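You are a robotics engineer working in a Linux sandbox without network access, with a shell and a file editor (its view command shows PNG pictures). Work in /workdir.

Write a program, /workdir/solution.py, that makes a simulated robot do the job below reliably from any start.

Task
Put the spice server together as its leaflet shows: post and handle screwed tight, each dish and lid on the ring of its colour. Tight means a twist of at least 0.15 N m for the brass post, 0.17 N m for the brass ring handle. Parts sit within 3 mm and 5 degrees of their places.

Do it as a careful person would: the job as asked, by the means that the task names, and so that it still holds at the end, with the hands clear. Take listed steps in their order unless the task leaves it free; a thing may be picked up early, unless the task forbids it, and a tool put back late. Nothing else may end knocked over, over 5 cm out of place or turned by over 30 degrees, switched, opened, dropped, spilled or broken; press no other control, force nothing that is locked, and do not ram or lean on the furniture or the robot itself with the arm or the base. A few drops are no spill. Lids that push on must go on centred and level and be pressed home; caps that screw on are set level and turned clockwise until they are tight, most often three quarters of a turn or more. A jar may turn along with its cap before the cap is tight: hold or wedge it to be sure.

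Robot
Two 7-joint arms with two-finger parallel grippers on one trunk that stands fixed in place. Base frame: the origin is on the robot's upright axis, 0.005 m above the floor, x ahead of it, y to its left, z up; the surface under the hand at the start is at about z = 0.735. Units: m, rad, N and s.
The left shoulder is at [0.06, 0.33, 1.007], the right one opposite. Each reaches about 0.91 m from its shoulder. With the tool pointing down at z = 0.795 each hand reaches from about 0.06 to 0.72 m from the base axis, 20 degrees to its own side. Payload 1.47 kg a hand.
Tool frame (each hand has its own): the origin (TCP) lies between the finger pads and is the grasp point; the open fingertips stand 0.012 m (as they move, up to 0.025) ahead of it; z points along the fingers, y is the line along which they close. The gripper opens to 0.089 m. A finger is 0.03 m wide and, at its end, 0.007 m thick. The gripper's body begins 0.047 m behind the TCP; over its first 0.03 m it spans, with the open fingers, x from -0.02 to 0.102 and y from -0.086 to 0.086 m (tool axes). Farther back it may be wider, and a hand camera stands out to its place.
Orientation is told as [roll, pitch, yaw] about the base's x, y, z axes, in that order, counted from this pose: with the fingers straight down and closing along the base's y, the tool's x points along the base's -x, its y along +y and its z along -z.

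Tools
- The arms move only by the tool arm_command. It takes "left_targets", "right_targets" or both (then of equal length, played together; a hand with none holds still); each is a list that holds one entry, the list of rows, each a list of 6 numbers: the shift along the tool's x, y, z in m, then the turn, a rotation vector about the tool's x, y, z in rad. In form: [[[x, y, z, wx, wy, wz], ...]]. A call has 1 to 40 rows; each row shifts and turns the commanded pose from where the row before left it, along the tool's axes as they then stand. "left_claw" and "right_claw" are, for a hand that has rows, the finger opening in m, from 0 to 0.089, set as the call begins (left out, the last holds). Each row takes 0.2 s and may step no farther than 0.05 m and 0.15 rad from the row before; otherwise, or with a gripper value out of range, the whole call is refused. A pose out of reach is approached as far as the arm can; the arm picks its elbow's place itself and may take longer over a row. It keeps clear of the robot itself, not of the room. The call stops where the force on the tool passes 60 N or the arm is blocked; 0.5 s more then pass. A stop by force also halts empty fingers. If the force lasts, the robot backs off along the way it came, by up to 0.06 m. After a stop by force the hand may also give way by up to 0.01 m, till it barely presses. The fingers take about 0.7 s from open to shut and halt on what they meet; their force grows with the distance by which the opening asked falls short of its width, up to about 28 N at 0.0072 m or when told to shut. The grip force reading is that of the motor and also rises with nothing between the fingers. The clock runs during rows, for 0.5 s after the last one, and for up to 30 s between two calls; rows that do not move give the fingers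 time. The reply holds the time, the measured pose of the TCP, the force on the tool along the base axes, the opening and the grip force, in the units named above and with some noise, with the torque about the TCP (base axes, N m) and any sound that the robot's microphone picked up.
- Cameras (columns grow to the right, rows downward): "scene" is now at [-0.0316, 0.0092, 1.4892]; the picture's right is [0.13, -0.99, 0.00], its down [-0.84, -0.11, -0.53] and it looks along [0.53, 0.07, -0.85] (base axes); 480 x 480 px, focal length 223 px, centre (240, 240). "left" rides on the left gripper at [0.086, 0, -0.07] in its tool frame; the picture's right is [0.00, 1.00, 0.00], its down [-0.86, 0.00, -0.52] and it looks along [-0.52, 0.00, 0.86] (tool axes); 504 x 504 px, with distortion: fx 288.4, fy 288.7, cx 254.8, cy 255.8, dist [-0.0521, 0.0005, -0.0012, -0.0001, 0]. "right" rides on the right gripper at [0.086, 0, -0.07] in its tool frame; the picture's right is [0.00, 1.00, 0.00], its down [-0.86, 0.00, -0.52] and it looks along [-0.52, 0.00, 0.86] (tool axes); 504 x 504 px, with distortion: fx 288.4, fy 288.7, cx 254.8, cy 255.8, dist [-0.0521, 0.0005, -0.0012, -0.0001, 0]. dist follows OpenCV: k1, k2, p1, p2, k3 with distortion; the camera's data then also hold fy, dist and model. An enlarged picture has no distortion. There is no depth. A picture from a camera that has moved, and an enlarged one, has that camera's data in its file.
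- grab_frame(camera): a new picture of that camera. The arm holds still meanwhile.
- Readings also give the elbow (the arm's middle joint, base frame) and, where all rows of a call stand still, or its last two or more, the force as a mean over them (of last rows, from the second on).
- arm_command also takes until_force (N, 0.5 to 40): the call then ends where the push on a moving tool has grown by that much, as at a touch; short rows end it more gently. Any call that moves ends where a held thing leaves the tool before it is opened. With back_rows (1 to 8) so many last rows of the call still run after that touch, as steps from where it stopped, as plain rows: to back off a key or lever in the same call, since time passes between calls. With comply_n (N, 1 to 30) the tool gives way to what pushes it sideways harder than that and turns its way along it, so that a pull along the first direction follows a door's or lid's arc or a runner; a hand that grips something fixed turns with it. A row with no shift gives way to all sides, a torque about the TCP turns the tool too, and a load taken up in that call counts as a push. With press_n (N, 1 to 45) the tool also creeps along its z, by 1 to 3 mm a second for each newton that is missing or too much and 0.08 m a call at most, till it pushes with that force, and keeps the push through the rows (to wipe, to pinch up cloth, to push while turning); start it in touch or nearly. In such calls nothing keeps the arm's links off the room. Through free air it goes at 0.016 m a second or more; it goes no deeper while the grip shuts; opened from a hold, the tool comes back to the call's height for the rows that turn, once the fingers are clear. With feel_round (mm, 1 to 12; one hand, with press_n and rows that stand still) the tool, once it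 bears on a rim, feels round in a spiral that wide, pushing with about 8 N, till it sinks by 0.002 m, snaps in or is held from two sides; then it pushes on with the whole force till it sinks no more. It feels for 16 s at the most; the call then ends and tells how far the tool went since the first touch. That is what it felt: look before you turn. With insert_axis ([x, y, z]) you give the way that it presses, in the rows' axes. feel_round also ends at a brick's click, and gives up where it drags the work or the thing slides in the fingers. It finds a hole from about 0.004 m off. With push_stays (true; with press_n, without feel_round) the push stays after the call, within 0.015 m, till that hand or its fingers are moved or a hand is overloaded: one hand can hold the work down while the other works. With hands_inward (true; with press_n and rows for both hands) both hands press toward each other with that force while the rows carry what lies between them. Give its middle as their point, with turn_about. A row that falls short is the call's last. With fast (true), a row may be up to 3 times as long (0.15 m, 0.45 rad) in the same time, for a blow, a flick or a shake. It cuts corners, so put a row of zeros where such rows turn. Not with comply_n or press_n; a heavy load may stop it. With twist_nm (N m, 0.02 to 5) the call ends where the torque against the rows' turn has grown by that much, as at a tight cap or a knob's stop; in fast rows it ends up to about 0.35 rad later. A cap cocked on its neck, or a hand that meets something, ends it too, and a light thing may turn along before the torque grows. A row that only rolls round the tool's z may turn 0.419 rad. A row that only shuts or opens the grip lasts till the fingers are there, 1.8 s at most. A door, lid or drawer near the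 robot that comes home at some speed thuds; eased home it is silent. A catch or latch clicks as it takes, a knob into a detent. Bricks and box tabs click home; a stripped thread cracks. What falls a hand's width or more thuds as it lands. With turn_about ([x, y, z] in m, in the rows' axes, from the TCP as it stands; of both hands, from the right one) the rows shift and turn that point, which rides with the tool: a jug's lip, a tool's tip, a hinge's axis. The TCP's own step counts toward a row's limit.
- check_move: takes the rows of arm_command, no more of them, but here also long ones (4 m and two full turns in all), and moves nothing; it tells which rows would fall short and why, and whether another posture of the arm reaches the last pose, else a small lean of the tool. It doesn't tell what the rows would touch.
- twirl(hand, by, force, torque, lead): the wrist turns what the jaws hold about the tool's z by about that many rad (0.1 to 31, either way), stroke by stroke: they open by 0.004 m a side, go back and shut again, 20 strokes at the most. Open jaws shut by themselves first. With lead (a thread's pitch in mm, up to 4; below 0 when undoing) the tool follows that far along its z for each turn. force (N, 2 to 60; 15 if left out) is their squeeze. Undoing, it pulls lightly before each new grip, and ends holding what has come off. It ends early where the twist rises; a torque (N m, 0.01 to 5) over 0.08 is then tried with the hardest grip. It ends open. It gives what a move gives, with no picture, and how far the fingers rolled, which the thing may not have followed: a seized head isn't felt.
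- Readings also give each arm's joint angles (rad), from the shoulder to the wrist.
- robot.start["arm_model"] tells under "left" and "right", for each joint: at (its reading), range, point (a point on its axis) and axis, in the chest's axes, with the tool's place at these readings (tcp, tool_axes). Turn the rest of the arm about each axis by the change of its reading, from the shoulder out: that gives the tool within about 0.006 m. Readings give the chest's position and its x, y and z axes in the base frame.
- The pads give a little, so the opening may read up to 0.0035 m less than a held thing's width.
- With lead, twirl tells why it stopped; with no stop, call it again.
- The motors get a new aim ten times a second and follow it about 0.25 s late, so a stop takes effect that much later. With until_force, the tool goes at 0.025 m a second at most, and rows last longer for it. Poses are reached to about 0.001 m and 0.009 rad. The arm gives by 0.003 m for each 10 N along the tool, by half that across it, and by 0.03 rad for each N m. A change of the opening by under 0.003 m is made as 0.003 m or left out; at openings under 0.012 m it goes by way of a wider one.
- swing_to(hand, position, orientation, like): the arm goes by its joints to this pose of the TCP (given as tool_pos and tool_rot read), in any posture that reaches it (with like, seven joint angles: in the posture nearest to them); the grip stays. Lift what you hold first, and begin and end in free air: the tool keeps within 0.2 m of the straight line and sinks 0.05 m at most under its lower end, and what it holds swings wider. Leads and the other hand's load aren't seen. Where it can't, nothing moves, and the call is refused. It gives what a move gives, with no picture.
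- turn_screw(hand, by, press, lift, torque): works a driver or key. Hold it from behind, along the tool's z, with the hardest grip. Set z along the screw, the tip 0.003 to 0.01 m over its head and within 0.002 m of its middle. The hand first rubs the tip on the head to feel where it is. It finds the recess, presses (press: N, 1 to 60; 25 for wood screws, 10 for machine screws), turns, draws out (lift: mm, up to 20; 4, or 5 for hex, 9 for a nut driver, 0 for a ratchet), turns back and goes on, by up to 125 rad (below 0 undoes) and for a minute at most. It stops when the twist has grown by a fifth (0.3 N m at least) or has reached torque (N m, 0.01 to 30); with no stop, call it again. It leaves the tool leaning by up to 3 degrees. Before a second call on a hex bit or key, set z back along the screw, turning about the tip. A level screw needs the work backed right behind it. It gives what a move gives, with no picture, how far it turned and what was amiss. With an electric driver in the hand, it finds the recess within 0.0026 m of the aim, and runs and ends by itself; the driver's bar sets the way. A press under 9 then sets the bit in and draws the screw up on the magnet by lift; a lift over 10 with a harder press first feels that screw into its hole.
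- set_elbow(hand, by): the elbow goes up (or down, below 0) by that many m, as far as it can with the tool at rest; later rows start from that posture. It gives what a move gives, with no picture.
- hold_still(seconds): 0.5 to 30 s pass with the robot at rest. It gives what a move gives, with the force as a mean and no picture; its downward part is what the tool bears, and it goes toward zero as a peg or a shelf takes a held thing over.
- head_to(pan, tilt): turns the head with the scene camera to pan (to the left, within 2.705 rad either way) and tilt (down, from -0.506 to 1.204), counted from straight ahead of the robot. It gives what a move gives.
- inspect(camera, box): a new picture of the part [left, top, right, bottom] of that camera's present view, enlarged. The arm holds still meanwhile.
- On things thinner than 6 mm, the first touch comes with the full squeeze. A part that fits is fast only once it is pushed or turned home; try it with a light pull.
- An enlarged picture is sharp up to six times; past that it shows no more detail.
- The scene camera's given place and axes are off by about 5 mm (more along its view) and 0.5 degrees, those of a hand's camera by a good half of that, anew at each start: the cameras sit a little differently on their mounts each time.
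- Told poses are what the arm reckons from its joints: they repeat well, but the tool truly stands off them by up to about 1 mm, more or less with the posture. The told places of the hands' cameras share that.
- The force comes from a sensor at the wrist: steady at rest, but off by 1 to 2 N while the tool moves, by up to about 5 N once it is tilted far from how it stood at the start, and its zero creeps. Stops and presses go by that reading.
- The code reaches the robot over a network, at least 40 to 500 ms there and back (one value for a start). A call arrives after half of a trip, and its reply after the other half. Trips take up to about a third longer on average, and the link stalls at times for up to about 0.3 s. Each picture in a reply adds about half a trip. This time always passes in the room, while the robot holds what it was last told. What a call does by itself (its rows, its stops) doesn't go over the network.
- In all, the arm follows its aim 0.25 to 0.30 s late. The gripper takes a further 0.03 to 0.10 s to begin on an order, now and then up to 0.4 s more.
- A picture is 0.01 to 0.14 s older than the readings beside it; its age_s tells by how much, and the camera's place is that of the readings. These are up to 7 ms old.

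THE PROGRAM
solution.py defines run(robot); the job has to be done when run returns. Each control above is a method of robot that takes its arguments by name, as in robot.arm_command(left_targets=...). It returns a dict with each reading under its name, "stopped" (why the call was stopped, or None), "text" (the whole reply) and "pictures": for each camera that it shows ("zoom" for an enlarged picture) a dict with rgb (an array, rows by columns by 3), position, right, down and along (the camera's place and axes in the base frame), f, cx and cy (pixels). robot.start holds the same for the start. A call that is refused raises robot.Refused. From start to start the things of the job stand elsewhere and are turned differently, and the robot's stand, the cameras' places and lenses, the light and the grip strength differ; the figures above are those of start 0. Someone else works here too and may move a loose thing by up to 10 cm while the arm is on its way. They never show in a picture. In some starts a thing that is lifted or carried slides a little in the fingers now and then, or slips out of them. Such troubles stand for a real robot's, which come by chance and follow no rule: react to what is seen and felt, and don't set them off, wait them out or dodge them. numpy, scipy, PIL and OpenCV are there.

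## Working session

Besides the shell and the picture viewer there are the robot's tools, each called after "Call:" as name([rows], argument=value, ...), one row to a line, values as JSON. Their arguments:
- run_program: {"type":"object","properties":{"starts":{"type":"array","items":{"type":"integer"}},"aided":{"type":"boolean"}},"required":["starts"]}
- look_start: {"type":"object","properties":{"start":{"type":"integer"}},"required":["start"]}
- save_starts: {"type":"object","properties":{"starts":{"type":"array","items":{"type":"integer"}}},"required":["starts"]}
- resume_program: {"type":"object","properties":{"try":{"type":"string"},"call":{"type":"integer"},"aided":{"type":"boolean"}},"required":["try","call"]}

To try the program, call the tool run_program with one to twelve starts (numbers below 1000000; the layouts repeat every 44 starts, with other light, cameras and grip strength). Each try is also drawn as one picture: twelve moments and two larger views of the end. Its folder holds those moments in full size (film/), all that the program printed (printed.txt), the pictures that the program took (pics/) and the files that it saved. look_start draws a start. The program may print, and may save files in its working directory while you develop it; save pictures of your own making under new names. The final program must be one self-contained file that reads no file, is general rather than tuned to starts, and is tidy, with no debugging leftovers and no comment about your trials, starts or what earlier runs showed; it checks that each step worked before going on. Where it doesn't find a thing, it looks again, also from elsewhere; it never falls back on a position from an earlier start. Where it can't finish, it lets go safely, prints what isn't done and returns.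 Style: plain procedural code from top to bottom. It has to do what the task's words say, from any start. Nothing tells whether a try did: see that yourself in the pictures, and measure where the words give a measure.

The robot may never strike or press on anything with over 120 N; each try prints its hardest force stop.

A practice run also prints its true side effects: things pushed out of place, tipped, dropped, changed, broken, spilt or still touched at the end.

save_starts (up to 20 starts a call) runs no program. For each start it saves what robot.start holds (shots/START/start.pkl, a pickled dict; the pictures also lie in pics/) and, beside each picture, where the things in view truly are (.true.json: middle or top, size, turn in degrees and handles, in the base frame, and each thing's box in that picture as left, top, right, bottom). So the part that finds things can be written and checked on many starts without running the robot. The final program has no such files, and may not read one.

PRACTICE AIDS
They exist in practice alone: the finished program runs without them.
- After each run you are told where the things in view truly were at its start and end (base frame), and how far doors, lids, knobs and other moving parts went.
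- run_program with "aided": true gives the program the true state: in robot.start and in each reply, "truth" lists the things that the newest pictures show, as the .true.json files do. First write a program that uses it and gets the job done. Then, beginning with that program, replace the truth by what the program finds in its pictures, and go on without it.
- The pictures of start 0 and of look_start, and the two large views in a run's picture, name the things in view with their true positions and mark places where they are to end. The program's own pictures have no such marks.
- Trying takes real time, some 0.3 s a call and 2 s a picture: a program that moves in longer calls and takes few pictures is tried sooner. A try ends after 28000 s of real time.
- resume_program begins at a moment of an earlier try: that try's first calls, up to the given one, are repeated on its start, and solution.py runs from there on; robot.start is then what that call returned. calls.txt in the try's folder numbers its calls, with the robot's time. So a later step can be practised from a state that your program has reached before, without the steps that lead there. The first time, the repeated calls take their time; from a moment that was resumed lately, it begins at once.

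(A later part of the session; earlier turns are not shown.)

```bash
cd /workdir && cat src/a_head.py src/b_shapes.py src/c_fit.py
```

```text
"""Puts the spice server together: post, handle, dishes and lids, in the leaflet's order.

Every part is a turned shape. The program fits those shapes to the edges in the hand cameras'
pictures, plans each grip with a model of the arms, and measures every result before it goes on.
"""
from itertools import islice, product

import cv2
import numpy as np
from scipy import ndimage
from scipy.spatial.distance import cdist
from scipy.spatial.transform import Rotation

HANDS = ('left', 'right')
CAMERAS = HANDS + ('scene',)
COLOURS = ('yellow', 'green', 'blue')
ORDER = ('post', 'handle', *(f'{colour} {kind}' for kind in ('dish', 'lid') for colour in COLOURS))
UP = np.array([0.0, 0.0, 1.0])
FINGERS_DOWN = np.diag([-1.0, 1.0, -1.0])
TABLE_MIDDLE = np.array([0.54, 0.08, 0.75])    # where the cameras begin to look
BOARD_THICKNESS = 0.0122
MOST_ATTEMPTS = 8    # at any one part

now = {}      # the robot's latest readings
world = {}    # what has been measured of the place: size of the set, heights, board, leaflet
parts = {}    # name -> part, for everything whose place is known
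mounted = []  # names of the parts that sit in their places on the stand
tight = []    # names of the parts that are screwed tight
chance = np.random.default_rng(1)    # varies a second attempt


class Trouble(Exception):
    """A step did not work."""


# ---------------------------------------------------------------- geometry

def unit(v):
    v = np.asarray(v, float)
    return v / np.maximum(np.linalg.norm(v, axis=-1, keepdims=True), 1e-12)


def length(v):
    return np.linalg.norm(v, axis=-1)


def spin(axis, angle):
    """Rotation matrix, or matrices, about a unit axis."""
    k = np.cross(np.eye(3), axis)
    angle = np.asarray(angle, float)[..., None, None]
    return np.eye(3) + np.sin(angle) * k + (1 - np.cos(angle)) * (k @ k)


def turn_of(vector):
    return Rotation.from_rotvec(vector).as_matrix()


def vector_of(turn):
    return Rotation.from_matrix(turn).as_rotvec()


def heading(angle):
    return np.array([np.cos(angle), np.sin(angle), 0.0])


def bearing(v):
    return np.arctan2(v[1], v[0])


def leaning(toward, tilt):
    """Axes whose z leans from upright toward a bearing; their x stays level."""
    return spin(UP, toward + np.pi / 2) @ spin([1, 0, 0], tilt)


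def tilt_of(part):
    return np.arccos(np.clip(part['R'][2, 2], -1, 1))


def shortest_turn(a, b):
    """The least rotation that takes direction a to direction b."""
    axis = np.cross(a, b)
    return turn_of(unit(axis) * np.arctan2(length(axis), a @ b))


# ---------------------------------------------------------------- the parts' shapes

GRID, RIM = 0.25, 6.0    # cell and border of the shapes' distance tables, mm


def lathe(profile, origin=(0, 0, 0), axes=np.eye(3)):
    """A turned body from corners (radius, height, paint of the next face, shows as a line), in mm."""
    corners = np.array([c[:2] for c in profile], float)
    low = corners[:, 1].min() - RIM
    size = np.ceil((corners.max(0) + [RIM, RIM - low]) / GRID).astype(int)
    cells = np.stack(np.meshgrid(*map(np.arange, size), indexing='ij'), -1) * GRID + [0, low]
    faces = np.diff(corners, axis=0)
    table = np.full(size, np.inf)
    inside = np.zeros(size, bool)
    for a, d in zip(corners, faces):
        along = np.clip((cells - a) @ d / (d @ d), 0, 1)
        table = np.minimum(table, length(cells - a - along[..., None] * d))
        if d[1]:
            spanned = (cells[..., 1] >= a[1]) != (cells[..., 1] >= a[1] + d[1])
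            inside ^= spanned & (cells[..., 0] < a[0] + (cells[..., 1] - a[1]) * d[0] / d[1])
    return dict(corners=corners, normals=unit(faces[:, ::-1] * [1, -1]), low=low,
                table=np.where(inside, -table, table), origin=np.array(origin, float), axes=axes,
                paints=[c[2] for c in profile], lines=[c[3] for c in profile])


def painted(paint, *corners):
    """Profile corners of one paint; a third number marks a corner that shows as a line."""
    return [(c[0], c[1], paint, len(c) > 2) for c in corners]


RING_PLACES = {colour: 64 * heading(-2 * np.pi / 3 * k) for k, colour in enumerate(COLOURS)}
RING = ((0, 20), (23.9, 20, 1), (23.9, 27.9, 1), (21, 28), (19.5, 26.5, 1), (19.4, 20.3, 1), (0, 20.3))
BOW = [(15.8 + 2.9 * np.cos(a), 2.9 * np.sin(a)) for a in np.linspace(0, 2 * np.pi, 13)]
SHAPES = {    # in mm, for a set whose stand is 200 mm across
    'stand': [lathe(painted('cedar', (0, 0), (97, 0), (100, 3.5), (100, 17.5), (98.3, 19.8), (0, 19.8))),
              lathe(painted('brass', (0, 20), (12.9, 20, 1), (12.9, 22.2), (12.1, 23), (4, 23), (4, 32.5),
                            (3, 34, 1), (0, 34)))]
    + [lathe(painted(colour, *RING), RING_PLACES[colour]) for colour in COLOURS],
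    'post': [lathe(painted('brass', (0, 0), (13.9, 0, 1), (13.9, 4), (9, 9), (7.5, 15.7), (5.4, 20.3), (5.4, 65.8),
                           (7.4, 69.5), (13, 75.6), (13, 88.9), (9, 95.4), (8.9, 98.4, 1), (2.8, 98.5), (2.8, 105.8),
                           (1.7, 107.4), (0, 107.4)))],
    'handle': [lathe(painted('brass', (0, 0), (12, 0, 1), (12, 10.5, 1), (6.2, 14.7), (0, 14.7))),
               lathe(painted('brass', *BOW), (0, 0, 30.8), spin([1, 0, 0], np.pi / 2))],
    'dish': [lathe(painted('clay', (0, 0), (18, 0), (19, 0.9, 1)) + painted('glaze', (19, 9.6, 1), (25.3, 14.2))
                   + painted('band', (29.1, 23.2, 1)) + painted('glaze', (28.9, 30.8), (28, 32), (26.3, 32), (25.5, 31, 1))
                   + painted('spice', (25.5, 21.2, 1), (0, 21.2)))],
    'lid': [lathe(painted('glaze', (0, 0), (24.3, 0), (25, 4.6), (27.9, 4.6), (29.1, 8.7, 1))
                  + painted('band', (24.1, 14.8, 1))
                  + painted('glaze', (17.1, 24.6), (6.1, 40.7), (8.8, 43.7), (8.8, 52.6), (8, 53.6), (0, 53.6)))]}
HEIGHTS = {'stand': 34, 'post': 107, 'handle': 50, 'dish': 32, 'lid': 54}
# height over the stand's foot at which a part ends up, and at which it first meets its seat
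SEATS = {'post': (23, 34), 'handle': (122, 130.2), 'dish': (20.2, 28), 'lid': (46.4, 52.2)}
THREADS = {'post': (1.25, 0.22), 'handle': (1.0, 0.25)}    # pitch in mm, and the twist to reach in N m


def shape_distance(kind, points):
    """Distance in mm from points in a part's own frame to its surface; below 0 inside."""
    least = np.inf
    for body in SHAPES[kind]:
        local = (points - body['origin']) @ body['axes']
        r, z = np.hypot(local[..., 0], local[..., 1]) / GRID, (local[..., 2] - body['low']) / GRID
        i = np.minimum(r + 0.5, body['table'].shape[0] - 1).astype(int)
        j = np.clip(z + 0.5, 0, body['table'].shape[1] - 1).astype(int)
        beyond = np.maximum(np.hypot(r - i, z - j) - 1, 0)
        least = np.minimum(least, body['table'][i, j] + 0.9 * GRID * beyond)
    return least


def to_world(part, points):
    return part['p'] + world['mm'] * np.asarray(points, float) @ part['R'].T


def to_part(part, points):
    return (points - part['p']) @ part['R'] / world['mm']


def distance_to(part, points):
    return shape_distance(part['kind'], to_part(part, points)) * world['mm']


def rays_hit(kind, points, directions):
    """Which rays, given in a part's own frame, run into it."""
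    hit = np.zeros(len(points), bool)
    live = np.arange(len(points))
    gone = np.full(len(points), 0.5)
    for _ in range(40):
        gap = shape_distance(kind, points[live] + gone[:, None] * directions[live])
        hit[live[gap < 0]] = True
        gone = gone + np.maximum(gap, 0.9)
        more = (gap >= 0) & (gone < 220)
        live, gone = live[more], gone[more]
        if not len(live):
            break
    return hit


def shape_surface(kind):
    """Patches of a part's surface: their middles, their normals scaled by area, and their paints."""
    patches = []
    radial = np.array([heading(a) for a in np.arange(23) * 2 * np.pi / 23])
    for body in SHAPES[kind]:
        for a, b, n, paint in zip(body['corners'], body['corners'][1:], body['normals'], body['paints']):
            count = int(length(b - a) / 5) + 1
            for r, z in a + np.outer(np.arange(count) + 0.5, b - a) / count:
                patches.append((body['origin'] + (r * radial + z * UP) @ body['axes'].T,
                                (n[0] * radial + n[1] * UP) @ body['axes'].T * r * length(b - a) / count,
                                [paint] * len(radial)))
    return map(np.concatenate, zip(*patches))


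def body_edges(body, eye, spacing):
    """Where a turned body shows edges: rows of radius, height, angle, normal, outline?, limb?, face."""
    corners, normals = body['corners'], body['normals']
    reach, toward = np.hypot(eye[0], eye[1]) + 1e-9, bearing(eye)
    found = []
    for i, (a, b, n) in enumerate(zip(corners, corners[1:], normals)):
        count = int(length(b - a) / spacing + 0.7)
        if count and abs(n[0]) > 0.01:
            r, z = (a + np.outer(np.arange(count) + 0.5, b - a) / count).T
            cos = (n[0] * r + n[1] * (z - eye[2])) / (n[0] * reach)
            r, z, angle = r[abs(cos) < 1], z[abs(cos) < 1], np.arccos(cos[abs(cos) < 1])
            found += [np.broadcast_arrays(r, z, toward + s * angle, *n, 1, 1, i) for s in (1, -1)]
        if a[0] > 0:
            angle = np.linspace(0, 2 * np.pi, max(10, int(2 * np.pi * min(a[0], 45) / spacing)), endpoint=False)
            facing = [m[0] * (reach * np.cos(angle - toward) - a[0]) + m[1] * (eye[2] - a[1]) > 0
                      for m in (normals[i - 1], n)]
            outline = facing[0] != facing[1]
            keep = outline | (facing[0] & bool(body['lines'][i]))
            face = np.where(facing[1], i, (i - 1) % len(normals))
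            found.append(np.broadcast_arrays(*a, angle[keep], *unit(normals[i - 1] + n), outline[keep], 0, face[keep]))
    return np.concatenate(found, axis=1)


def shape_edges(kind, eye, spacing=2.0):
    """The edges of a part as seen from an eye, all in the part's own frame."""
    pieces = []
    for k, body in enumerate(SHAPES[kind]):
        r, z, angle, out, up, outline, limb, face = body_edges(body, (eye - body['origin']) @ body['axes'], spacing)
        radial = np.stack([np.cos(angle), np.sin(angle), 0 * angle], 1) @ body['axes'].T
        axis = body['axes'][:, 2]
        normal = out[:, None] * radial + up[:, None] * axis
        around = np.cross(axis, radial)
        pieces.append((body['origin'] + r[:, None] * radial + z[:, None] * axis, normal,
                       np.where(limb[:, None] > 0, np.cross(normal, around), around), outline > 0,
                       np.array(body['paints'])[face.astype(int)]))
    point, normal, tangent, outline, paint = map(np.concatenate, zip(*pieces))
    sight = unit(eye - point)
    across = unit(np.cross(tangent, sight))
    across *= np.where(np.sum(across * normal, 1) < 0, -1, 1)[:, None]
    seen = ~rays_hit(kind, point + 0.3 * normal, sight)
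    if kind != 'stand':
        outline &= ~rays_hit(kind, point + 1.0 * across + 20 * sight, -sight)
    return dict(point=point[seen], across=across[seen], outer=outline[seen], paint=paint[seen])


# ---------------------------------------------------------------- fitting shapes to pictures

# paint: hue and its tolerance in degrees, least saturation
PAINTS = {'yellow': (40, 15, 0.5), 'green': (126, 48, 0.24), 'blue': (222, 32, 0.23), 'brass': (38, 15, 0.46),
          'clay': (18, 16, 0.35), 'cedar': (18, 15, 0.35), 'paprika': (3, 16, 0.5), 'cumin': (38, 18, 0.35)}
SPICES = {'yellow': 'paprika', 'green': 'cumin', 'blue': 'white'}

mounts = {camera: np.zeros(6) for camera in CAMERAS}    # shift and turn of each camera on its mount


def make_view(picture, camera, solids):
    """A picture with its camera's place, its colours, and how far each pixel sees before these solids."""
    rgb = picture['rgb'].astype(np.float32) / 255
    axes = np.array([picture['right'], picture['down'], picture['along']]).T
    view = dict(camera=camera, told=np.array(picture['position'], float), axes=turn_of(vector_of(axes)),
                f=picture['f'], centre=np.array([picture['cx'], picture['cy']]) - 0.5,
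                lab=cv2.cvtColor(rgb, cv2.COLOR_RGB2LAB),
                hsv=cv2.cvtColor(cv2.GaussianBlur(rgb, (0, 0), 0.7), cv2.COLOR_RGB2HSV),
                range=np.zeros(rgb.shape[:2], np.float32))
    view['range'][2:-2, 2:-2] = 10
    for corners in solids:
        pixels, depth = project(view, corners)
        if depth.min() > 0.01:
            cover = np.full_like(view['range'], 10)
            cv2.fillConvexPoly(cover, cv2.convexHull(np.round(pixels).astype(np.int32)), depth.min())
            view['range'] = np.minimum(view['range'], cover)
    return view


def camera_of(view):
    mount = mounts[view['camera']]
    return view['told'] + view['axes'] @ mount[:3], view['axes'] @ turn_of(mount[3:])


def project(view, points):
    place, axes = camera_of(view)
    local = (points - place) @ axes
    depth = np.maximum(local[..., 2], 0.005)
    return local[..., :2] / depth[..., None] * view['f'] + view['centre'], depth


def on_level(view, pixels, height):
    """Where the sight lines through these pixels meet a level plane."""
    place, axes = camera_of(view)
    flat = (np.asarray(pixels, float) - view['centre']) / view['f']
    ray = flat @ axes[:, :2].T + axes[:, 2]
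    return place + ray * ((height - place[2]) / np.minimum(ray[..., 2:], -0.02))


def pixels_at(image, pixels):
    at = np.clip(pixels + 0.5, 0, np.array(image.shape[1::-1]) - 1).astype(int)
    return image[at[..., 1], at[..., 0]]


def paint_match(hsv, paint):
    """How well colours match a paint, from 0 to 1."""
    if paint == 'white':
        return np.clip((0.4 - hsv[..., 1]) / 0.1, 0, 1)
    hue, tolerance, least = PAINTS[paint]
    off = abs((hsv[..., 0] - hue + 180) % 360 - 180) / tolerance
    return (np.clip(2.5 - 2 * off, 0, 1) * np.clip(0.5 + (hsv[..., 1] - least) / 0.16, 0, 1)
            * np.clip(hsv[..., 2] * 20 - 0.6, 0, 1))


def paints_match(view, part, pixels, paints):
    """How well each row of pixels shows the paint that the part has there."""
    hsv, colour = pixels_at(view['hsv'], pixels), part.get('colour')
    match = np.zeros(pixels.shape[:-1])
    for paint in np.unique(paints):
        own = {'glaze': [colour], 'band': [colour, 'white'], 'spice': [SPICES.get(colour)]}.get(paint, [paint])
        match[paints == paint] = np.max([share * paint_match(hsv[paints == paint], one)
                                         for share, one in zip((1, 0.5), own)], 0)
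    return match


def edges_in_view(part, view, spacing, others=(), slip=0.0):
    """A part's edge points with their pixels and the pixel direction across them."""
    place, axes = camera_of(view)
    edges = shape_edges(part['kind'], to_part(part, place), spacing)
    point = to_world(part, edges['point'])
    pixel, depth = project(view, point + slip)
    normal = unit(project(view, point + slip + 1e-4 * edges['across'] @ part['R'].T)[0] - pixel)
    slant = np.sum(normal * (pixel - view['centre']), 1) / view['f']
    edges.update(at=point, pixel=pixel, normal=normal, density=view['f'] / depth,
                 gradient=normal @ axes[:, :2].T - slant[:, None] * axes[:, 2])
    seen = in_sight(view, point, others)
    return {key: value[seen] for key, value in edges.items()}, max(1, edges['outer'].sum())


def in_sight(view, points, others):
    """Which points are in the picture, and hidden neither by the robot nor by one of these parts."""
    pixels, depth = project(view, points)
    seen = pixels_at(view['range'], pixels) > depth
    sight = unit(camera_of(view)[0] - points)
    for other in others:
        seen &= ~rays_hit(other['kind'], to_part(other, points + 0.001 * sight), sight @ other['R'])
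    return seen


def coat(part, views, others):
    """The share of a part's visible, lit surface that shows its paints."""
    point, area, paint = shape_surface(part['kind'])
    point, area = to_world(part, point), area @ part['R'].T
    matching, total = 0.0, 1e-9
    for view in views:
        pixels = project(view, point)[0]
        shown = np.maximum(0, np.sum(area * unit(camera_of(view)[0] - point), 1)) * in_sight(view, point, [part, *others])
        shown *= np.clip(12 * pixels_at(view['hsv'], pixels)[:, 2] - 0.7, 0.05, 1)
        matching += shown @ paints_match(view, part, pixels, paint)
        total += shown.sum()
    return matching / total


def find_edges(view, part, edges, reach):
    """Searches across each model edge for the picture's edge: its offset in m and a weight."""
    density = np.median(edges['density'])
    step = max(reach * density / 10, 0.3)
    gap = max(1, round(1.0 / step))
    inset = max(2, round(max(1.3, 0.0007 * density) / step))
    steps = np.arange(-10 - max(gap, inset), 11 + max(gap, inset))
    line = edges['pixel'][:, None] + edges['normal'][:, None] * (steps * step)[:, None]
    smooth = cv2.GaussianBlur(view['lab'], (0, 0), max(0.6, 0.5 * step))
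    colour = cv2.remap(smooth, line.astype(np.float32), None, cv2.INTER_LINEAR, borderMode=cv2.BORDER_REPLICATE)
    at = np.flatnonzero(abs(steps) <= 10)
    strength = length((colour[:, at + gap] - colour[:, at - gap]) * [0.6, 1, 1])
    match = paints_match(view, part, line, edges['paint'])
    belongs = np.where(edges['outer'][:, None], (0.15 + match[:, at - inset]) * (1 - 0.6 * match[:, at + inset]), 0.5)
    before, here, after = strength[:, :-2], strength[:, 1:-1], strength[:, 2:]
    weight = (here >= before) * (here >= after) * here ** 2 / (here ** 2 + 12) * belongs[:, 1:-1]
    weight *= pixels_at(view['range'], line[:, at[1:-1]]) > view['f'] / edges['density'][:, None]
    best = np.arange(len(line)), np.argmax(weight * here ** 0.3 * np.exp(-(np.arange(-9, 10) / 11) ** 2), 1)
    fine = (after[best] - before[best]) / np.maximum(2 * (2 * here[best] - before[best] - after[best]), 1e-6)
    return (best[1] - 9 + np.clip(fine, -0.5, 0.5)) * step / edges['density'], weight[best]


def slack_of(view, point):
    """The ways in which a view may be off at a point, scaled by how far: most along its line of sight."""
    sight = point - view['told']
    across = view.get('slack', 0.0004 + 0.003 * length(sight) ** 2)
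    return across * np.eye(3) + 0.005 * np.outer(sight, unit(sight))


def fit(part, views, reach=0.006, others=(), standing=False, calibrate=False):
    """Moves a part until its edges lie on those in the views; a standing one only slides and turns.

    The share of its outline that does so is its 'score', that of all its edges its 'match'.
    The set's size and height and the cameras' mounts can be fitted along with it.
    """
    part = dict(part)
    slacks = np.array([slack_of(view, part['p']) for view in views])
    errors = np.zeros((len(views), 3, 1))
    spacing = 3.0 if part['kind'] == 'stand' else 1.6
    freedom = [0.01, 0.01, 0.01 * (calibrate or not standing), 0.1 * (not standing), 0.1 * (not standing), 0.1,
               *np.multiply(calibrate, [0.03] + [0.003, 0.003, 0.005, 0.006, 0.006, 0.006] * 3), *[1] * errors.size]
    stiffness = np.maximum(freedom, 1e-8) ** -2.0
    for _ in range(30):
        pivot, slips = middle_of(part), (slacks @ errors)[..., 0]
        rows, offsets, weights, matches, shares = [], [], [], [], np.zeros((len(views), 2))
        for k, view in enumerate(views):
            edges, total = edges_in_view(part, view, spacing, others, slips[k])
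            if edges['outer'].sum() < min(0.2 * total, 25):
                continue
            offset, weight = find_edges(view, part, edges, reach)
            blur = 0.0002 + 0.4 / edges['density']
            matches.append((abs(offset) < 1.6 * blur) * np.minimum(1, weight / 0.25))
            shares[k] = matches[-1][edges['outer']].sum() / total, edges['outer'].sum() / total
            place, axes = camera_of(view)
            gradient, arm = edges['gradient'], edges['at'] - pivot
            row = np.zeros((len(offset), len(freedom)))
            row[:, :7] = np.column_stack([gradient, np.cross(arm, gradient), np.sum(arm * gradient, 1)])
            i = 7 + 6 * CAMERAS.index(view['camera'])
            row[:, i:i + 6] = -np.hstack([gradient @ axes, np.cross(edges['at'] - place, gradient) @ axes])
            row[:, 25 + 3 * k:28 + 3 * k] = gradient @ slacks[k]
            rows.append(row)
            offsets.append(offset)
            weights.append(weight * (edges['outer'] | (reach < 0.0025)) / (2.5 * blur) ** 2)
        if not rows:
            return dict(part, score=0.0, match=0.0, coat=0.0, seen=0.0, slips=slips, shares=shares[:, 0])
        rows, offsets, weights = map(np.concatenate, (rows, offsets, weights))
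        present = np.concatenate([np.zeros(7), *(calibrate * mounts[camera] for camera in CAMERAS), errors.ravel()])
        change = np.zeros(len(present))
        for width in (0.8, 0.5, 0.35, 0.3):
            trust = weights / (1 + ((offsets - rows @ change) / (width * max(reach, 0.0013))) ** 2) ** 2
            change = np.linalg.solve((rows.T * trust) @ rows + np.diag(stiffness),
                                     (rows.T * trust) @ offsets - stiffness * present)
        turn = turn_of(change[3:6])
        if len(SHAPES[part['kind']]) == 1:
            turn = shortest_turn(part['R'][:, 2], turn @ part['R'][:, 2])
        part['p'] = pivot + change[:3] + turn @ (part['p'] - pivot) * (1 + change[6])
        part['R'] = turn @ part['R']
        errors += change[25:].reshape(errors.shape)
        if calibrate:
            world['mm'] *= 1 + change[6]
            for camera, shift in zip(CAMERAS, change[7:25].reshape(3, 6)):
                mounts[camera] += shift
        settled = abs(rows @ change).max() < 0.15 * reach
        if settled and reach <= 0.001:
            break
        reach = max(0.001, reach * (0.6 if settled else 0.9))
    good, seen = np.sum(shares, 0)
    return dict(part, score=good / seen, match=np.concatenate(matches).mean(), coat=coat(part, views, others),
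                seen=seen, slips=(slacks @ errors)[..., 0], shares=shares[:, 0])


def fit_nearby(part, views, reach, others, standing=False):
    """Fits a part where it is thought to be; while that fits badly, also from poses within reach of there."""
    best, middle = fit(part, views, 0.002, others, standing), middle_of(part)
    for jolt in (0, 1, 1, 1, 1, 1, 1, 2, 2, 2):
        if best['match'] > (0.76 if jolt else 0.88):
            break
        shift = 0.4 * reach * jolt * chance.normal(size=3) * [1, 1, not standing]
        turn = turn_of(0.08 * jolt * chance.normal(size=3) * (not standing))
        found = fit(dict(part, p=middle + shift + turn @ (part['p'] - middle), R=turn @ part['R']),
                    views, reach, others, standing)
        if found['match'] + found['score'] > best['match'] + best['score'] + 0.04 * jolt:
            best = found
    return best


def looks_right(part):
    return part['score'] > 0.35 and part['match'] * (0.4 + part['coat']) > 0.55


def middle_of(part):
    return to_world(part, [0, 0, HEIGHTS[part['kind']] / 2])
```

```bash
cd /workdir && cat src/d_hand.py src/e_arm.py src/f_move.py
```

```text
# ---------------------------------------------------------------- the hand's shape

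CAMERA_PLACE = np.array([0.086, 0.0, -0.07])
CAMERA_AXES = np.array([[0, 1, 0], [-0.8562, 0, -0.5167], [-0.5167, 0, 0.8562]]).T
WIDEST = 0.089
PALM = (-0.024, -0.05, -0.06), (0.024, 0.05, -0.0465)


def fingertip(width):
    """How far the fingertips stand ahead of the TCP at an opening."""
    return np.sqrt(0.042 ** 2 - (width / 2 - 0.014) ** 2) - 0.017


def finger_boxes(width):
    """Boxes, in the tool frame, round the pads, their backs, the links behind them and the palm."""
    tip, y = fingertip(width), width / 2
    one = [((-0.015, y, tip - 0.040), (0.015, y + 0.007, tip)),
           ((-0.008, y + 0.007, tip - 0.040), (0.008, y + 0.016, tip - 0.009)),
           ((-0.013, y + 0.003, tip - 0.070), (0.013, y + 0.021, tip - 0.040)),
           ((-0.009, y + 0.021, tip - 0.080), (0.009, y + 0.036, tip - 0.052)),
           ((-0.007, y + 0.036, tip - 0.090), (0.007, 0.058 + 0.68 * y, tip - 0.066))]
    return one + [((a[0], -b[1], a[2]), (b[0], -a[1], b[2])) for a, b in one] + [PALM]


def lattice(xs, ys, zs, radius):
    return np.stack(np.meshgrid(xs, ys, zs, [radius]), -1).reshape(-1, 4)


def hand_balls(width):
    """Balls (x, y, z, radius) in the tool frame that fill the hand at an opening."""
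    tip, y = 1000 * fingertip(width), 500 * width
    finger = np.vstack([lattice(np.linspace(-15, 15, 5), [y, y + 7], tip - np.array([0, 7, 15, 26, 38]), 0),
                        lattice([-4, 4], [y + 11], tip - np.array([13, 23, 33]), 5),
                        lattice([-6, 6], [y + 13], [tip - 45], 9), lattice([-6, 6], [0.6 * y + 17], [tip - 59], 9),
                        lattice([0], [y + 27], [tip - 61], 11), lattice([0], [49 + 0.68 * y], [-33 - 0.8 * y], 10)])
    body = np.vstack([lattice([-13, 13], np.linspace(-40, 40, 6), [-60], 14),
                      lattice([-14, 14], np.linspace(-35, 35, 4), [-82, -104, -126], 20),
                      lattice([0], [-12, 12], [-148, -172], 40), lattice([0], [0], [-205, -240], 42),
                      lattice([-44], [-10, 10], [-93, -112], 17),
                      [(95, 0, -85, 22), (72, 0, -103, 10), (55, 0, -114, 10)]])
    return np.vstack([finger, finger * [1, -1, 1, 1], body]) / 1000


def part_balls(kind):
    """Balls, in a part's own frame and in m, that trace its outside."""
    balls = []
    for body in SHAPES[kind]:
        for r, z in body['corners'][1:-1]:
            balls += [body['origin'] + body['axes'] @ (r * heading(a) + z * UP) for a in np.arange(8) * np.pi / 4]
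    if kind == 'post':
        balls += [z * UP for z in range(28, 66, 8)]
    return np.column_stack([np.array(balls) * world['mm'], np.zeros(len(balls))])


def carried(balls, p, R):
    """Balls given in a frame, put at one or many poses of that frame."""
    centres = p[..., None, :] + balls[:, :3] @ np.swapaxes(R, -1, -2)
    return np.concatenate([centres, np.broadcast_to(balls[:, 3:], centres.shape[:-1] + (1,))], -1)


# ---------------------------------------------------------------- the arms' model

arms = {}    # hand -> axes, points and ranges of its joints
JOINT_MARGIN = 0.22
LEAST_BEND = 0.78    # of the elbow; the arm is at full stretch at about half of that
# balls that fill the forearm: their offsets from the wrist along the fourth to sixth joints' axes, and radii
FOREARM = np.array([(80, 280, 0, 48), (65, 220, 0, 48), (20, 170, 0, 52), (0, 110, 0, 48), (0, 55, 45, 48),
                    (0, 0, 65, 46), (0, 0, 0, 58)]) / 1000


def learn_arms(start):
    chest, axes = np.array(start['chest position']), np.array(start['chest axes'])
    for hand in HANDS:
        model = start['arm_model'][hand]
        low, high = np.array(model['range']).T
        arms[hand] = dict(at=np.array(model['at']), low=low + JOINT_MARGIN, high=high - JOINT_MARGIN,
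                          point=chest + np.array(model['point']) @ axes, axis=unit(np.array(model['axis']) @ axes),
                          tcp=chest + np.array(model['tcp']) @ axes,
                          tool=turn_of(vector_of((np.array(model['tool_axes']) @ axes).T)))


def forward(hand, q):
    """Tool places and axes, and the joints' points and axes, for rows of joint angles."""
    arm = arms[hand]
    R, shift = np.tile(np.eye(3), (len(q), 1, 1)), np.zeros((len(q), 3))
    points, axes = [], []
    for j in range(7):
        points.append(R @ arm['point'][j] + shift)
        axes.append(R @ arm['axis'][j])
        R = R @ spin(arm['axis'][j], q[:, j] - arm['at'][j])
        shift = points[-1] - R @ arm['point'][j]
    return R @ arm['tcp'] + shift, R @ arm['tool'], np.stack(points, 1), np.stack(axes, 1)


def inverse(hand, q, p, R, rounds=25, elbow=None, lever=0.3):
    """Joint angles near q for tool poses, and by how much they miss; a turn counts as on a lever.

    With a wish for the third joint, the last one may also go the other way round.
    """
    q = np.array(q, float).reshape(-1, 7)
    for k in range(rounds + 1):
        place, axes, points, hinges = forward(hand, q)
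        miss = np.hstack([p - place, lever * vector_of(R @ np.swapaxes(axes, 1, 2))])
        if k == rounds:
            return q, length(miss)
        columns = np.concatenate([np.cross(hinges, place[:, None] - points), lever * hinges], 2)
        jacobian = np.swapaxes(columns, 1, 2)
        wish = np.zeros(q.shape + (1,))
        searching = elbow is not None and k < rounds - 8
        if searching:
            wish[:, 2, 0] = 0.7 * (elbow - q[:, 2])
        step = wish + columns @ np.linalg.solve(jacobian @ columns + 1e-4 * np.eye(6), miss[..., None] - jacobian @ wish)
        q = q + step[..., 0] * np.minimum(1, 0.5 / (abs(step).max(1) + 1e-9))
        roll = (q[:, 6] + np.pi) % (2 * np.pi) - np.pi
        q = np.clip(q, arms[hand]['low'], arms[hand]['high'])
        if searching:
            q[:, 6] = roll


def postures(hand, p, R):
    """For each tool pose the easiest posture and its strain, which is infinite where there is none."""
    arm = arms[hand]
    best, least = np.zeros((len(p), 7)), np.full(len(p), np.inf)
    if not len(p):
        return best, least
    wrist = p - 0.25 * R[:, :, 2] - arm['point'][0]
    seed = np.tile([0, 0, 0, 2.0, 0, 1.1, 0], (len(p), 1))
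    seed[:, 0] = bearing(wrist.T) * arm['axis'][0, 2]
    offset = np.swapaxes(forward(hand, seed)[1], 1, 2) @ R
    roll = np.arctan2(offset[:, 1, 0] - offset[:, 0, 1], offset[:, 0, 0] + offset[:, 1, 1])
    seed[:, 6] = roll * roll_sense(hand)
    for elbow in (0.0, -0.5, 0.5):
        q, miss = inverse(hand, seed, p, R, 26, elbow)
        room = np.minimum(q - arm['low'], arm['high'] - q).min(1)
        strain = (0.3 * abs(q[:, 2]) + 0.15 * q[:, 4] ** 2 + 4 * np.maximum(0, 0.25 - room)
                  + 3 * np.maximum(0, 1.25 - q[:, 3]) + 1.5 * np.maximum(0, 0.3 - q[:, 5]))
        strain[(miss > 3e-4) | (q[:, 3] < LEAST_BEND) | (q[:, 5] < -0.6) | (abs(q[:, 2]) > 1.1)] = np.inf
        better = strain < least
        best[better], least[better] = q[better], strain[better]
    gap = clearance(hand, arm_balls(hand, best))
    return best, np.where(gap > 0.015, least + 10 * np.maximum(0, 0.07 - gap), np.inf)


def roll_sense(hand):
    """1 where the last joint counts along the tool's z, else -1."""
    return np.sign(arms[hand]['axis'][6] @ arms[hand]['tool'][:, 2])


def arm_balls(hand, q):
    """Balls along the arm from its elbow to its wrist."""
    place, axes, points, hinges = forward(hand, q)
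    hinges = -roll_sense(hand) * hinges    # the arms mirror each other
    forearm = points[:, 5:6] + FOREARM[:, :3] @ hinges[:, 3:6]
    elbow = points[:, 3:4] + [[0], [0.07]] * hinges[:, 3:4]
    centres = np.concatenate([elbow, forearm, (place - 0.25 * axes[:, :, 2])[:, None]], 1)
    return np.dstack([centres, np.tile([0.06, 0.055, *FOREARM[:, 3], 0.058], (len(q), 1))])


def on_board(points):
    """How far points lie beyond the board's edges: behind, before, to the left and to the right."""
    board = world['board']
    local = (points - board['p']) @ board['R']
    x, y = local[..., 0], local[..., 1]
    return x - board['half'][0], -x - board['half'][0], y - board['half'][1], -y - board['half'][1]


def apart(balls, others):
    """The least gap, up to 0.2 m, between each set of balls and other balls."""
    gaps = np.full(balls.shape[:-2], 0.2)
    for k in np.ndindex(gaps.shape):
        at = balls[k][:, :3]
        near = others[length(others[:, :3] - np.clip(others[:, :3], at.min(0), at.max(0))) < others[:, 3] + 0.2]
        gaps[k] = (cdist(at, near[:, :3]) - balls[k][:, 3:] - near[:, 3]).min(initial=0.2)
    return gaps


def clearance(hand, balls, skip=(), floor=True):
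    """The least gap of each set of balls to the table, the parts, the surroundings and the other arm."""
    at, height = balls[..., :3], balls[..., 2] - world['level']
    gap = np.full(height.shape, 0.2)
    if 'board' in world:
        behind, before, left, right = on_board(at)
        outside = np.maximum(np.maximum(behind, before), np.maximum(left, right))
        if floor:
            gap = np.minimum(height + BOARD_THICKNESS, np.maximum(height, outside - 0.001))
        clutter = np.maximum(behind - 0.10, np.maximum(left, right) - 0.18)
        gap = np.minimum(gap, np.minimum(np.maximum(-clutter, height - 0.09), 0.32 - left))
    if not world['surveyed']:
        gap = np.minimum(gap, height - 0.07)
    if 'leaflet' in world:
        local = (at - world['leaflet']['p']) @ world['leaflet']['R']
        gap = np.minimum(gap, np.maximum(np.maximum(local[..., 2], abs(local[..., 0]) - 0.28), height - 0.27))
    for name, part in parts.items():
        if name not in skip:
            near = length(at - middle_of(part)) < balls[..., 3] + (0.14 if name == 'stand' else 0.09)
            gap[near] = np.minimum(gap[near], distance_to(part, at[near]))
    other = other_hand(hand)
    theirs = np.vstack([arm_balls(other, joints_of(other)[None])[0], carried(load_balls(other), *pose_of(other))])
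    return np.minimum((gap - balls[..., 3]).min(-1), 0.5 * apart(balls, theirs))


# ---------------------------------------------------------------- moving

held = {}    # hand -> name of the part in it, with that part's place and axes in the tool frame


def other_hand(hand):
    return HANDS[1 - HANDS.index(hand)]


def names_held():
    return [grip['name'] for grip in held.values()]


def pose_of(hand):
    return np.array(now[hand + '_tool_pos']), Rotation.from_euler('xyz', now[hand + '_tool_rot']).as_matrix() @ FINGERS_DOWN


def joints_of(hand):
    return np.array(now[hand + '_joint angles'])


def width_of(hand):
    return now[hand + '_width']


def command(robot, hand, rows, **options):
    """Plays rows with one hand; tells why they stopped early, if they did."""
    try:
        now.update(robot.arm_command(**{hand + '_targets': [np.asarray(rows, float).tolist()]}, **options))
    except robot.Refused as why:
        raise Trouble(f'a move was refused: {why}')
    return now['stopped']


def settle(robot):
    now.update(robot.hold_still(seconds=0.5))


def set_fingers(robot, hand, width):
    command(robot, hand, np.zeros((1, 6)), **{hand + '_claw': float(min(width, WIDEST))})


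def move(robot, hand, p, R=None, step=0.02, **options):
    """Takes the tool along a straight line; tells why it stopped early, if it did."""
    place, axes = pose_of(hand)
    turn = np.zeros(3) if R is None else vector_of(axes.T @ R)
    count = int(np.clip(np.ceil(max(length(p - place) / step, length(turn) / 0.1)), 1, 40))
    rows = [[*((p - place) / count @ axes @ turn_of(turn * k / count)), *turn / count] for k in range(count)]
    return command(robot, hand, rows, **options)


def move_freely(robot, hand, p, R=None, step=0.02):
    stop = move(robot, hand, p, R, step)
    if stop:
        raise Trouble(f'a move ended early: {stop}')


def load_balls(hand):
    """Balls in the tool frame for the hand and what it holds."""
    balls = hand_balls(width_of(hand))
    if hand in held:
        balls = np.vstack([balls, carried(part_balls(held[hand]['kind']), held[hand]['p'], held[hand]['R'])])
    return balls


def leg_clearance(hand, a, b):
    """The gaps along a swing from one posture to another."""
    q = np.linspace(a, b, int(np.clip(abs(b - a).max() / 0.03, 8, 60)))
    p, R, _, _ = forward(hand, q)
    gaps = np.minimum(clearance(hand, carried(load_balls(hand), p, R)), clearance(hand, arm_balls(hand, q)))
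    sags = p[:, 2].min() < min(p[0, 2], p[-1, 2]) - 0.04
    strays = length(p - np.linspace(p[0], p[-1], len(p))).max() > 0.17
    stretches = b[3] < min(a[3], LEAST_BEND) - 0.1
    return gaps - (sags or strays or stretches)


def holds_upright(hand):
    return hand in held and (pose_of(hand)[1] @ held[hand]['R'])[2, 2] > 0.99


def way_over(hand, start, goal, height, pieces):
    """Postures from start to goal that cross at a height; an upright part in the hand stays upright."""
    q = np.linspace(start, goal, pieces + 1)
    p, R, _, _ = forward(hand, q)
    lifted = np.linspace(p[0], p[-1], pieces + 1)
    lifted[:, :2] = p[:, :2]
    lifted[:, 2] = np.maximum(lifted[:, 2], height)
    if holds_upright(hand):
        R = np.array([shortest_turn(axis, UP) for axis in R @ held[hand]['R'][:, 2]]) @ R
    way = inverse(hand, q, lifted, R, 10, lever=0.3 if holds_upright(hand) else 0.03)[0]
    return [start] + [q for q in way if min(abs(q - start).max(), abs(q - goal).max()) > 0.02] + [goal]


def clear_ways(hand, goal):
    """Ways from the arm's posture to another that keep clear of everything, the lowest first, narrow ones last."""
    start = joints_of(hand)
    ends, axes = forward(hand, np.array([start, goal]))[:2]
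    end_gaps = clearance(hand, carried(load_balls(hand), ends, axes))
    fewest = 1 + int(abs(goal - start).max() / 1.6) * holds_upright(hand)
    narrow = []
    for rise, more in product((0, 0.03, 0.06, 0.1, 0.14, 0.18, 0.23, 0.3), (0, 1, 3)):
        way = way_over(hand, start, goal, ends[:, 2].min() + rise, fewest + more)
        gaps = [leg_clearance(hand, a, b) for a, b in zip(way, way[1:])]
        places = np.vstack([forward(hand, np.linspace(a, b, len(g)))[0] for a, b, g in zip(way, way[1:], gaps)])
        wanted = np.minimum(0.022, (end_gaps - 0.004 + 0.04 * length(places[:, None] - ends)).min(1))
        spare = (np.concatenate(gaps) - wanted).min()
        if spare >= 0:
            yield way[1:]
        elif np.concatenate(gaps).min() > 0.004:
            narrow.append((spare, way[1:]))
    yield from (way for _, way in sorted(narrow, key=lambda pair: -pair[0]))


def swing(robot, hand, q):
    """Takes the arm to a posture by its joints; tells whether the robot accepted that."""
    p, R, _, _ = forward(hand, q[None])
    angles = Rotation.from_matrix(R[0] @ FINGERS_DOWN).as_euler('xyz')
    try:
        now.update(robot.swing_to(hand=hand, position=p[0].tolist(), orientation=angles.tolist(), like=q.tolist()))
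    except robot.Refused as why:
        print('REFUSED', hand, np.round(joints_of(hand), 2), np.round(q, 2), p, why)
        return False
    if now['stopped']:
        raise Trouble(f"a swing ended early: {now['stopped']}")
    if abs(joints_of(hand) - q).max() > 0.3: print('ELSEWHERE', hand, np.round(joints_of(hand), 2), np.round(q, 2))
    return True


def travel(robot, hand, goal):
    for attempt in range(4):
        way = next(islice(clear_ways(hand, goal), attempt, None), None)
        if way is None:
            break
        if all(swing(robot, hand, q) for q in way):
            return
    raise Trouble('there is no clear way for the arm')


def aimed(direction, roll):
    """Tool axes with z along a direction; at roll 0 the camera is uppermost."""
    return leaning(bearing(direction), np.arccos(unit(direction)[2])) @ spin(UP, roll + np.pi / 2)


def park(robot, hand):
    """Draws the arm back to its own side, from where its camera overlooks the table."""
    shoulder = arms[hand]['point'][0]
    p = shoulder + [0.2, 0.06 * np.sign(shoulder[1]), 0.08]
    sight = unit(TABLE_MIDDLE - p)
    R = np.array([aimed(sight, roll) @ CAMERA_AXES.T for roll in np.arange(24) * np.pi / 12])
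    q, strain = postures(hand, p - R @ CAMERA_PLACE + [0, 0, 0.06], R)
    goal = q[np.argmin(strain + 2 * R[:, 2, 2])]
    if abs(goal - joints_of(hand)).max() > 0.15:
        travel(robot, hand, goal)
    if hand not in held and width_of(hand) < WIDEST - 0.005:
        set_fingers(robot, hand, WIDEST)


def upper_first():
    return sorted(HANDS, key=lambda hand: -pose_of(hand)[0][2])


def park_both(robot):
    for hand in upper_first():
        park(robot, hand)


def robot_solids():
    """The corners of convex pieces that cover both hands and forearms."""
    sphere = unit(lattice(*[(-1, 0, 1)] * 3, 0)[:, :3])
    solids = []
    for hand in HANDS:
        p, R = pose_of(hand)
        solids += [p + lattice(*zip(np.subtract(low, 0.002), np.add(high, 0.002)), 0)[:, :3] @ R.T
                   for low, high in finger_boxes(width_of(hand))]
        balls = np.vstack([carried(hand_balls(0), p, R), arm_balls(hand, joints_of(hand)[None])[0]])
        solids += [ball[:3] + (ball[3] + 0.004) * sphere for ball in balls if ball[3] > 0.015]
    return solids


def picture(robot, camera, target, radius):
    """An enlarged picture that holds a ball round a target."""
    lens = robot.start['pictures'][camera]
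    if camera in HANDS:
        p, R = pose_of(camera)
        local = ((target - p) @ R - CAMERA_PLACE) @ CAMERA_AXES
    else:
        local = np.array([lens['right'], lens['down'], lens['along']]) @ (target - lens['position'])
    size, depth = len(lens['rgb']), max(local[2], 0.02)
    half = int(np.clip(lens['f'] * radius / depth, size / 11, size / 2))
    u, v = np.clip(local[:2] / depth * lens['f'] + [lens['cx'], lens['cy']], half, size - half).astype(int).tolist()
    reply = robot.inspect(camera=camera, box=[u - half, v - half, u + half, v + half])
    loads = [outside_of(part_in(hand)) for hand in held if length(part_in(hand)['p'] - target) > 0.15]
    return make_view(reply['pictures']['zoom'], camera, robot_solids() + loads)


def viewpoints(hand, target, distance):
    """Clear postures with the fingers pointing at a target from a distance: postures, axes, costs."""
    R = np.array([aimed(np.sin(tilt) * heading(toward) - np.cos(tilt) * UP, roll)
                  for tilt in (0.15, 0.45, 0.75, 1.0) for toward in np.arange(12) * np.pi / 6
                  for roll in np.arange(4) * np.pi / 2])
    p = target - distance * R[:, :, 2]
    clear = clearance(hand, carried(load_balls(hand), p, R)) > 0.03
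    q, strain = postures(hand, p[clear], R[clear])
    found = np.isfinite(strain)
    return q[found], R[clear][found], (strain + 0.1 * abs(q - joints_of(hand)).sum(1))[found]
```

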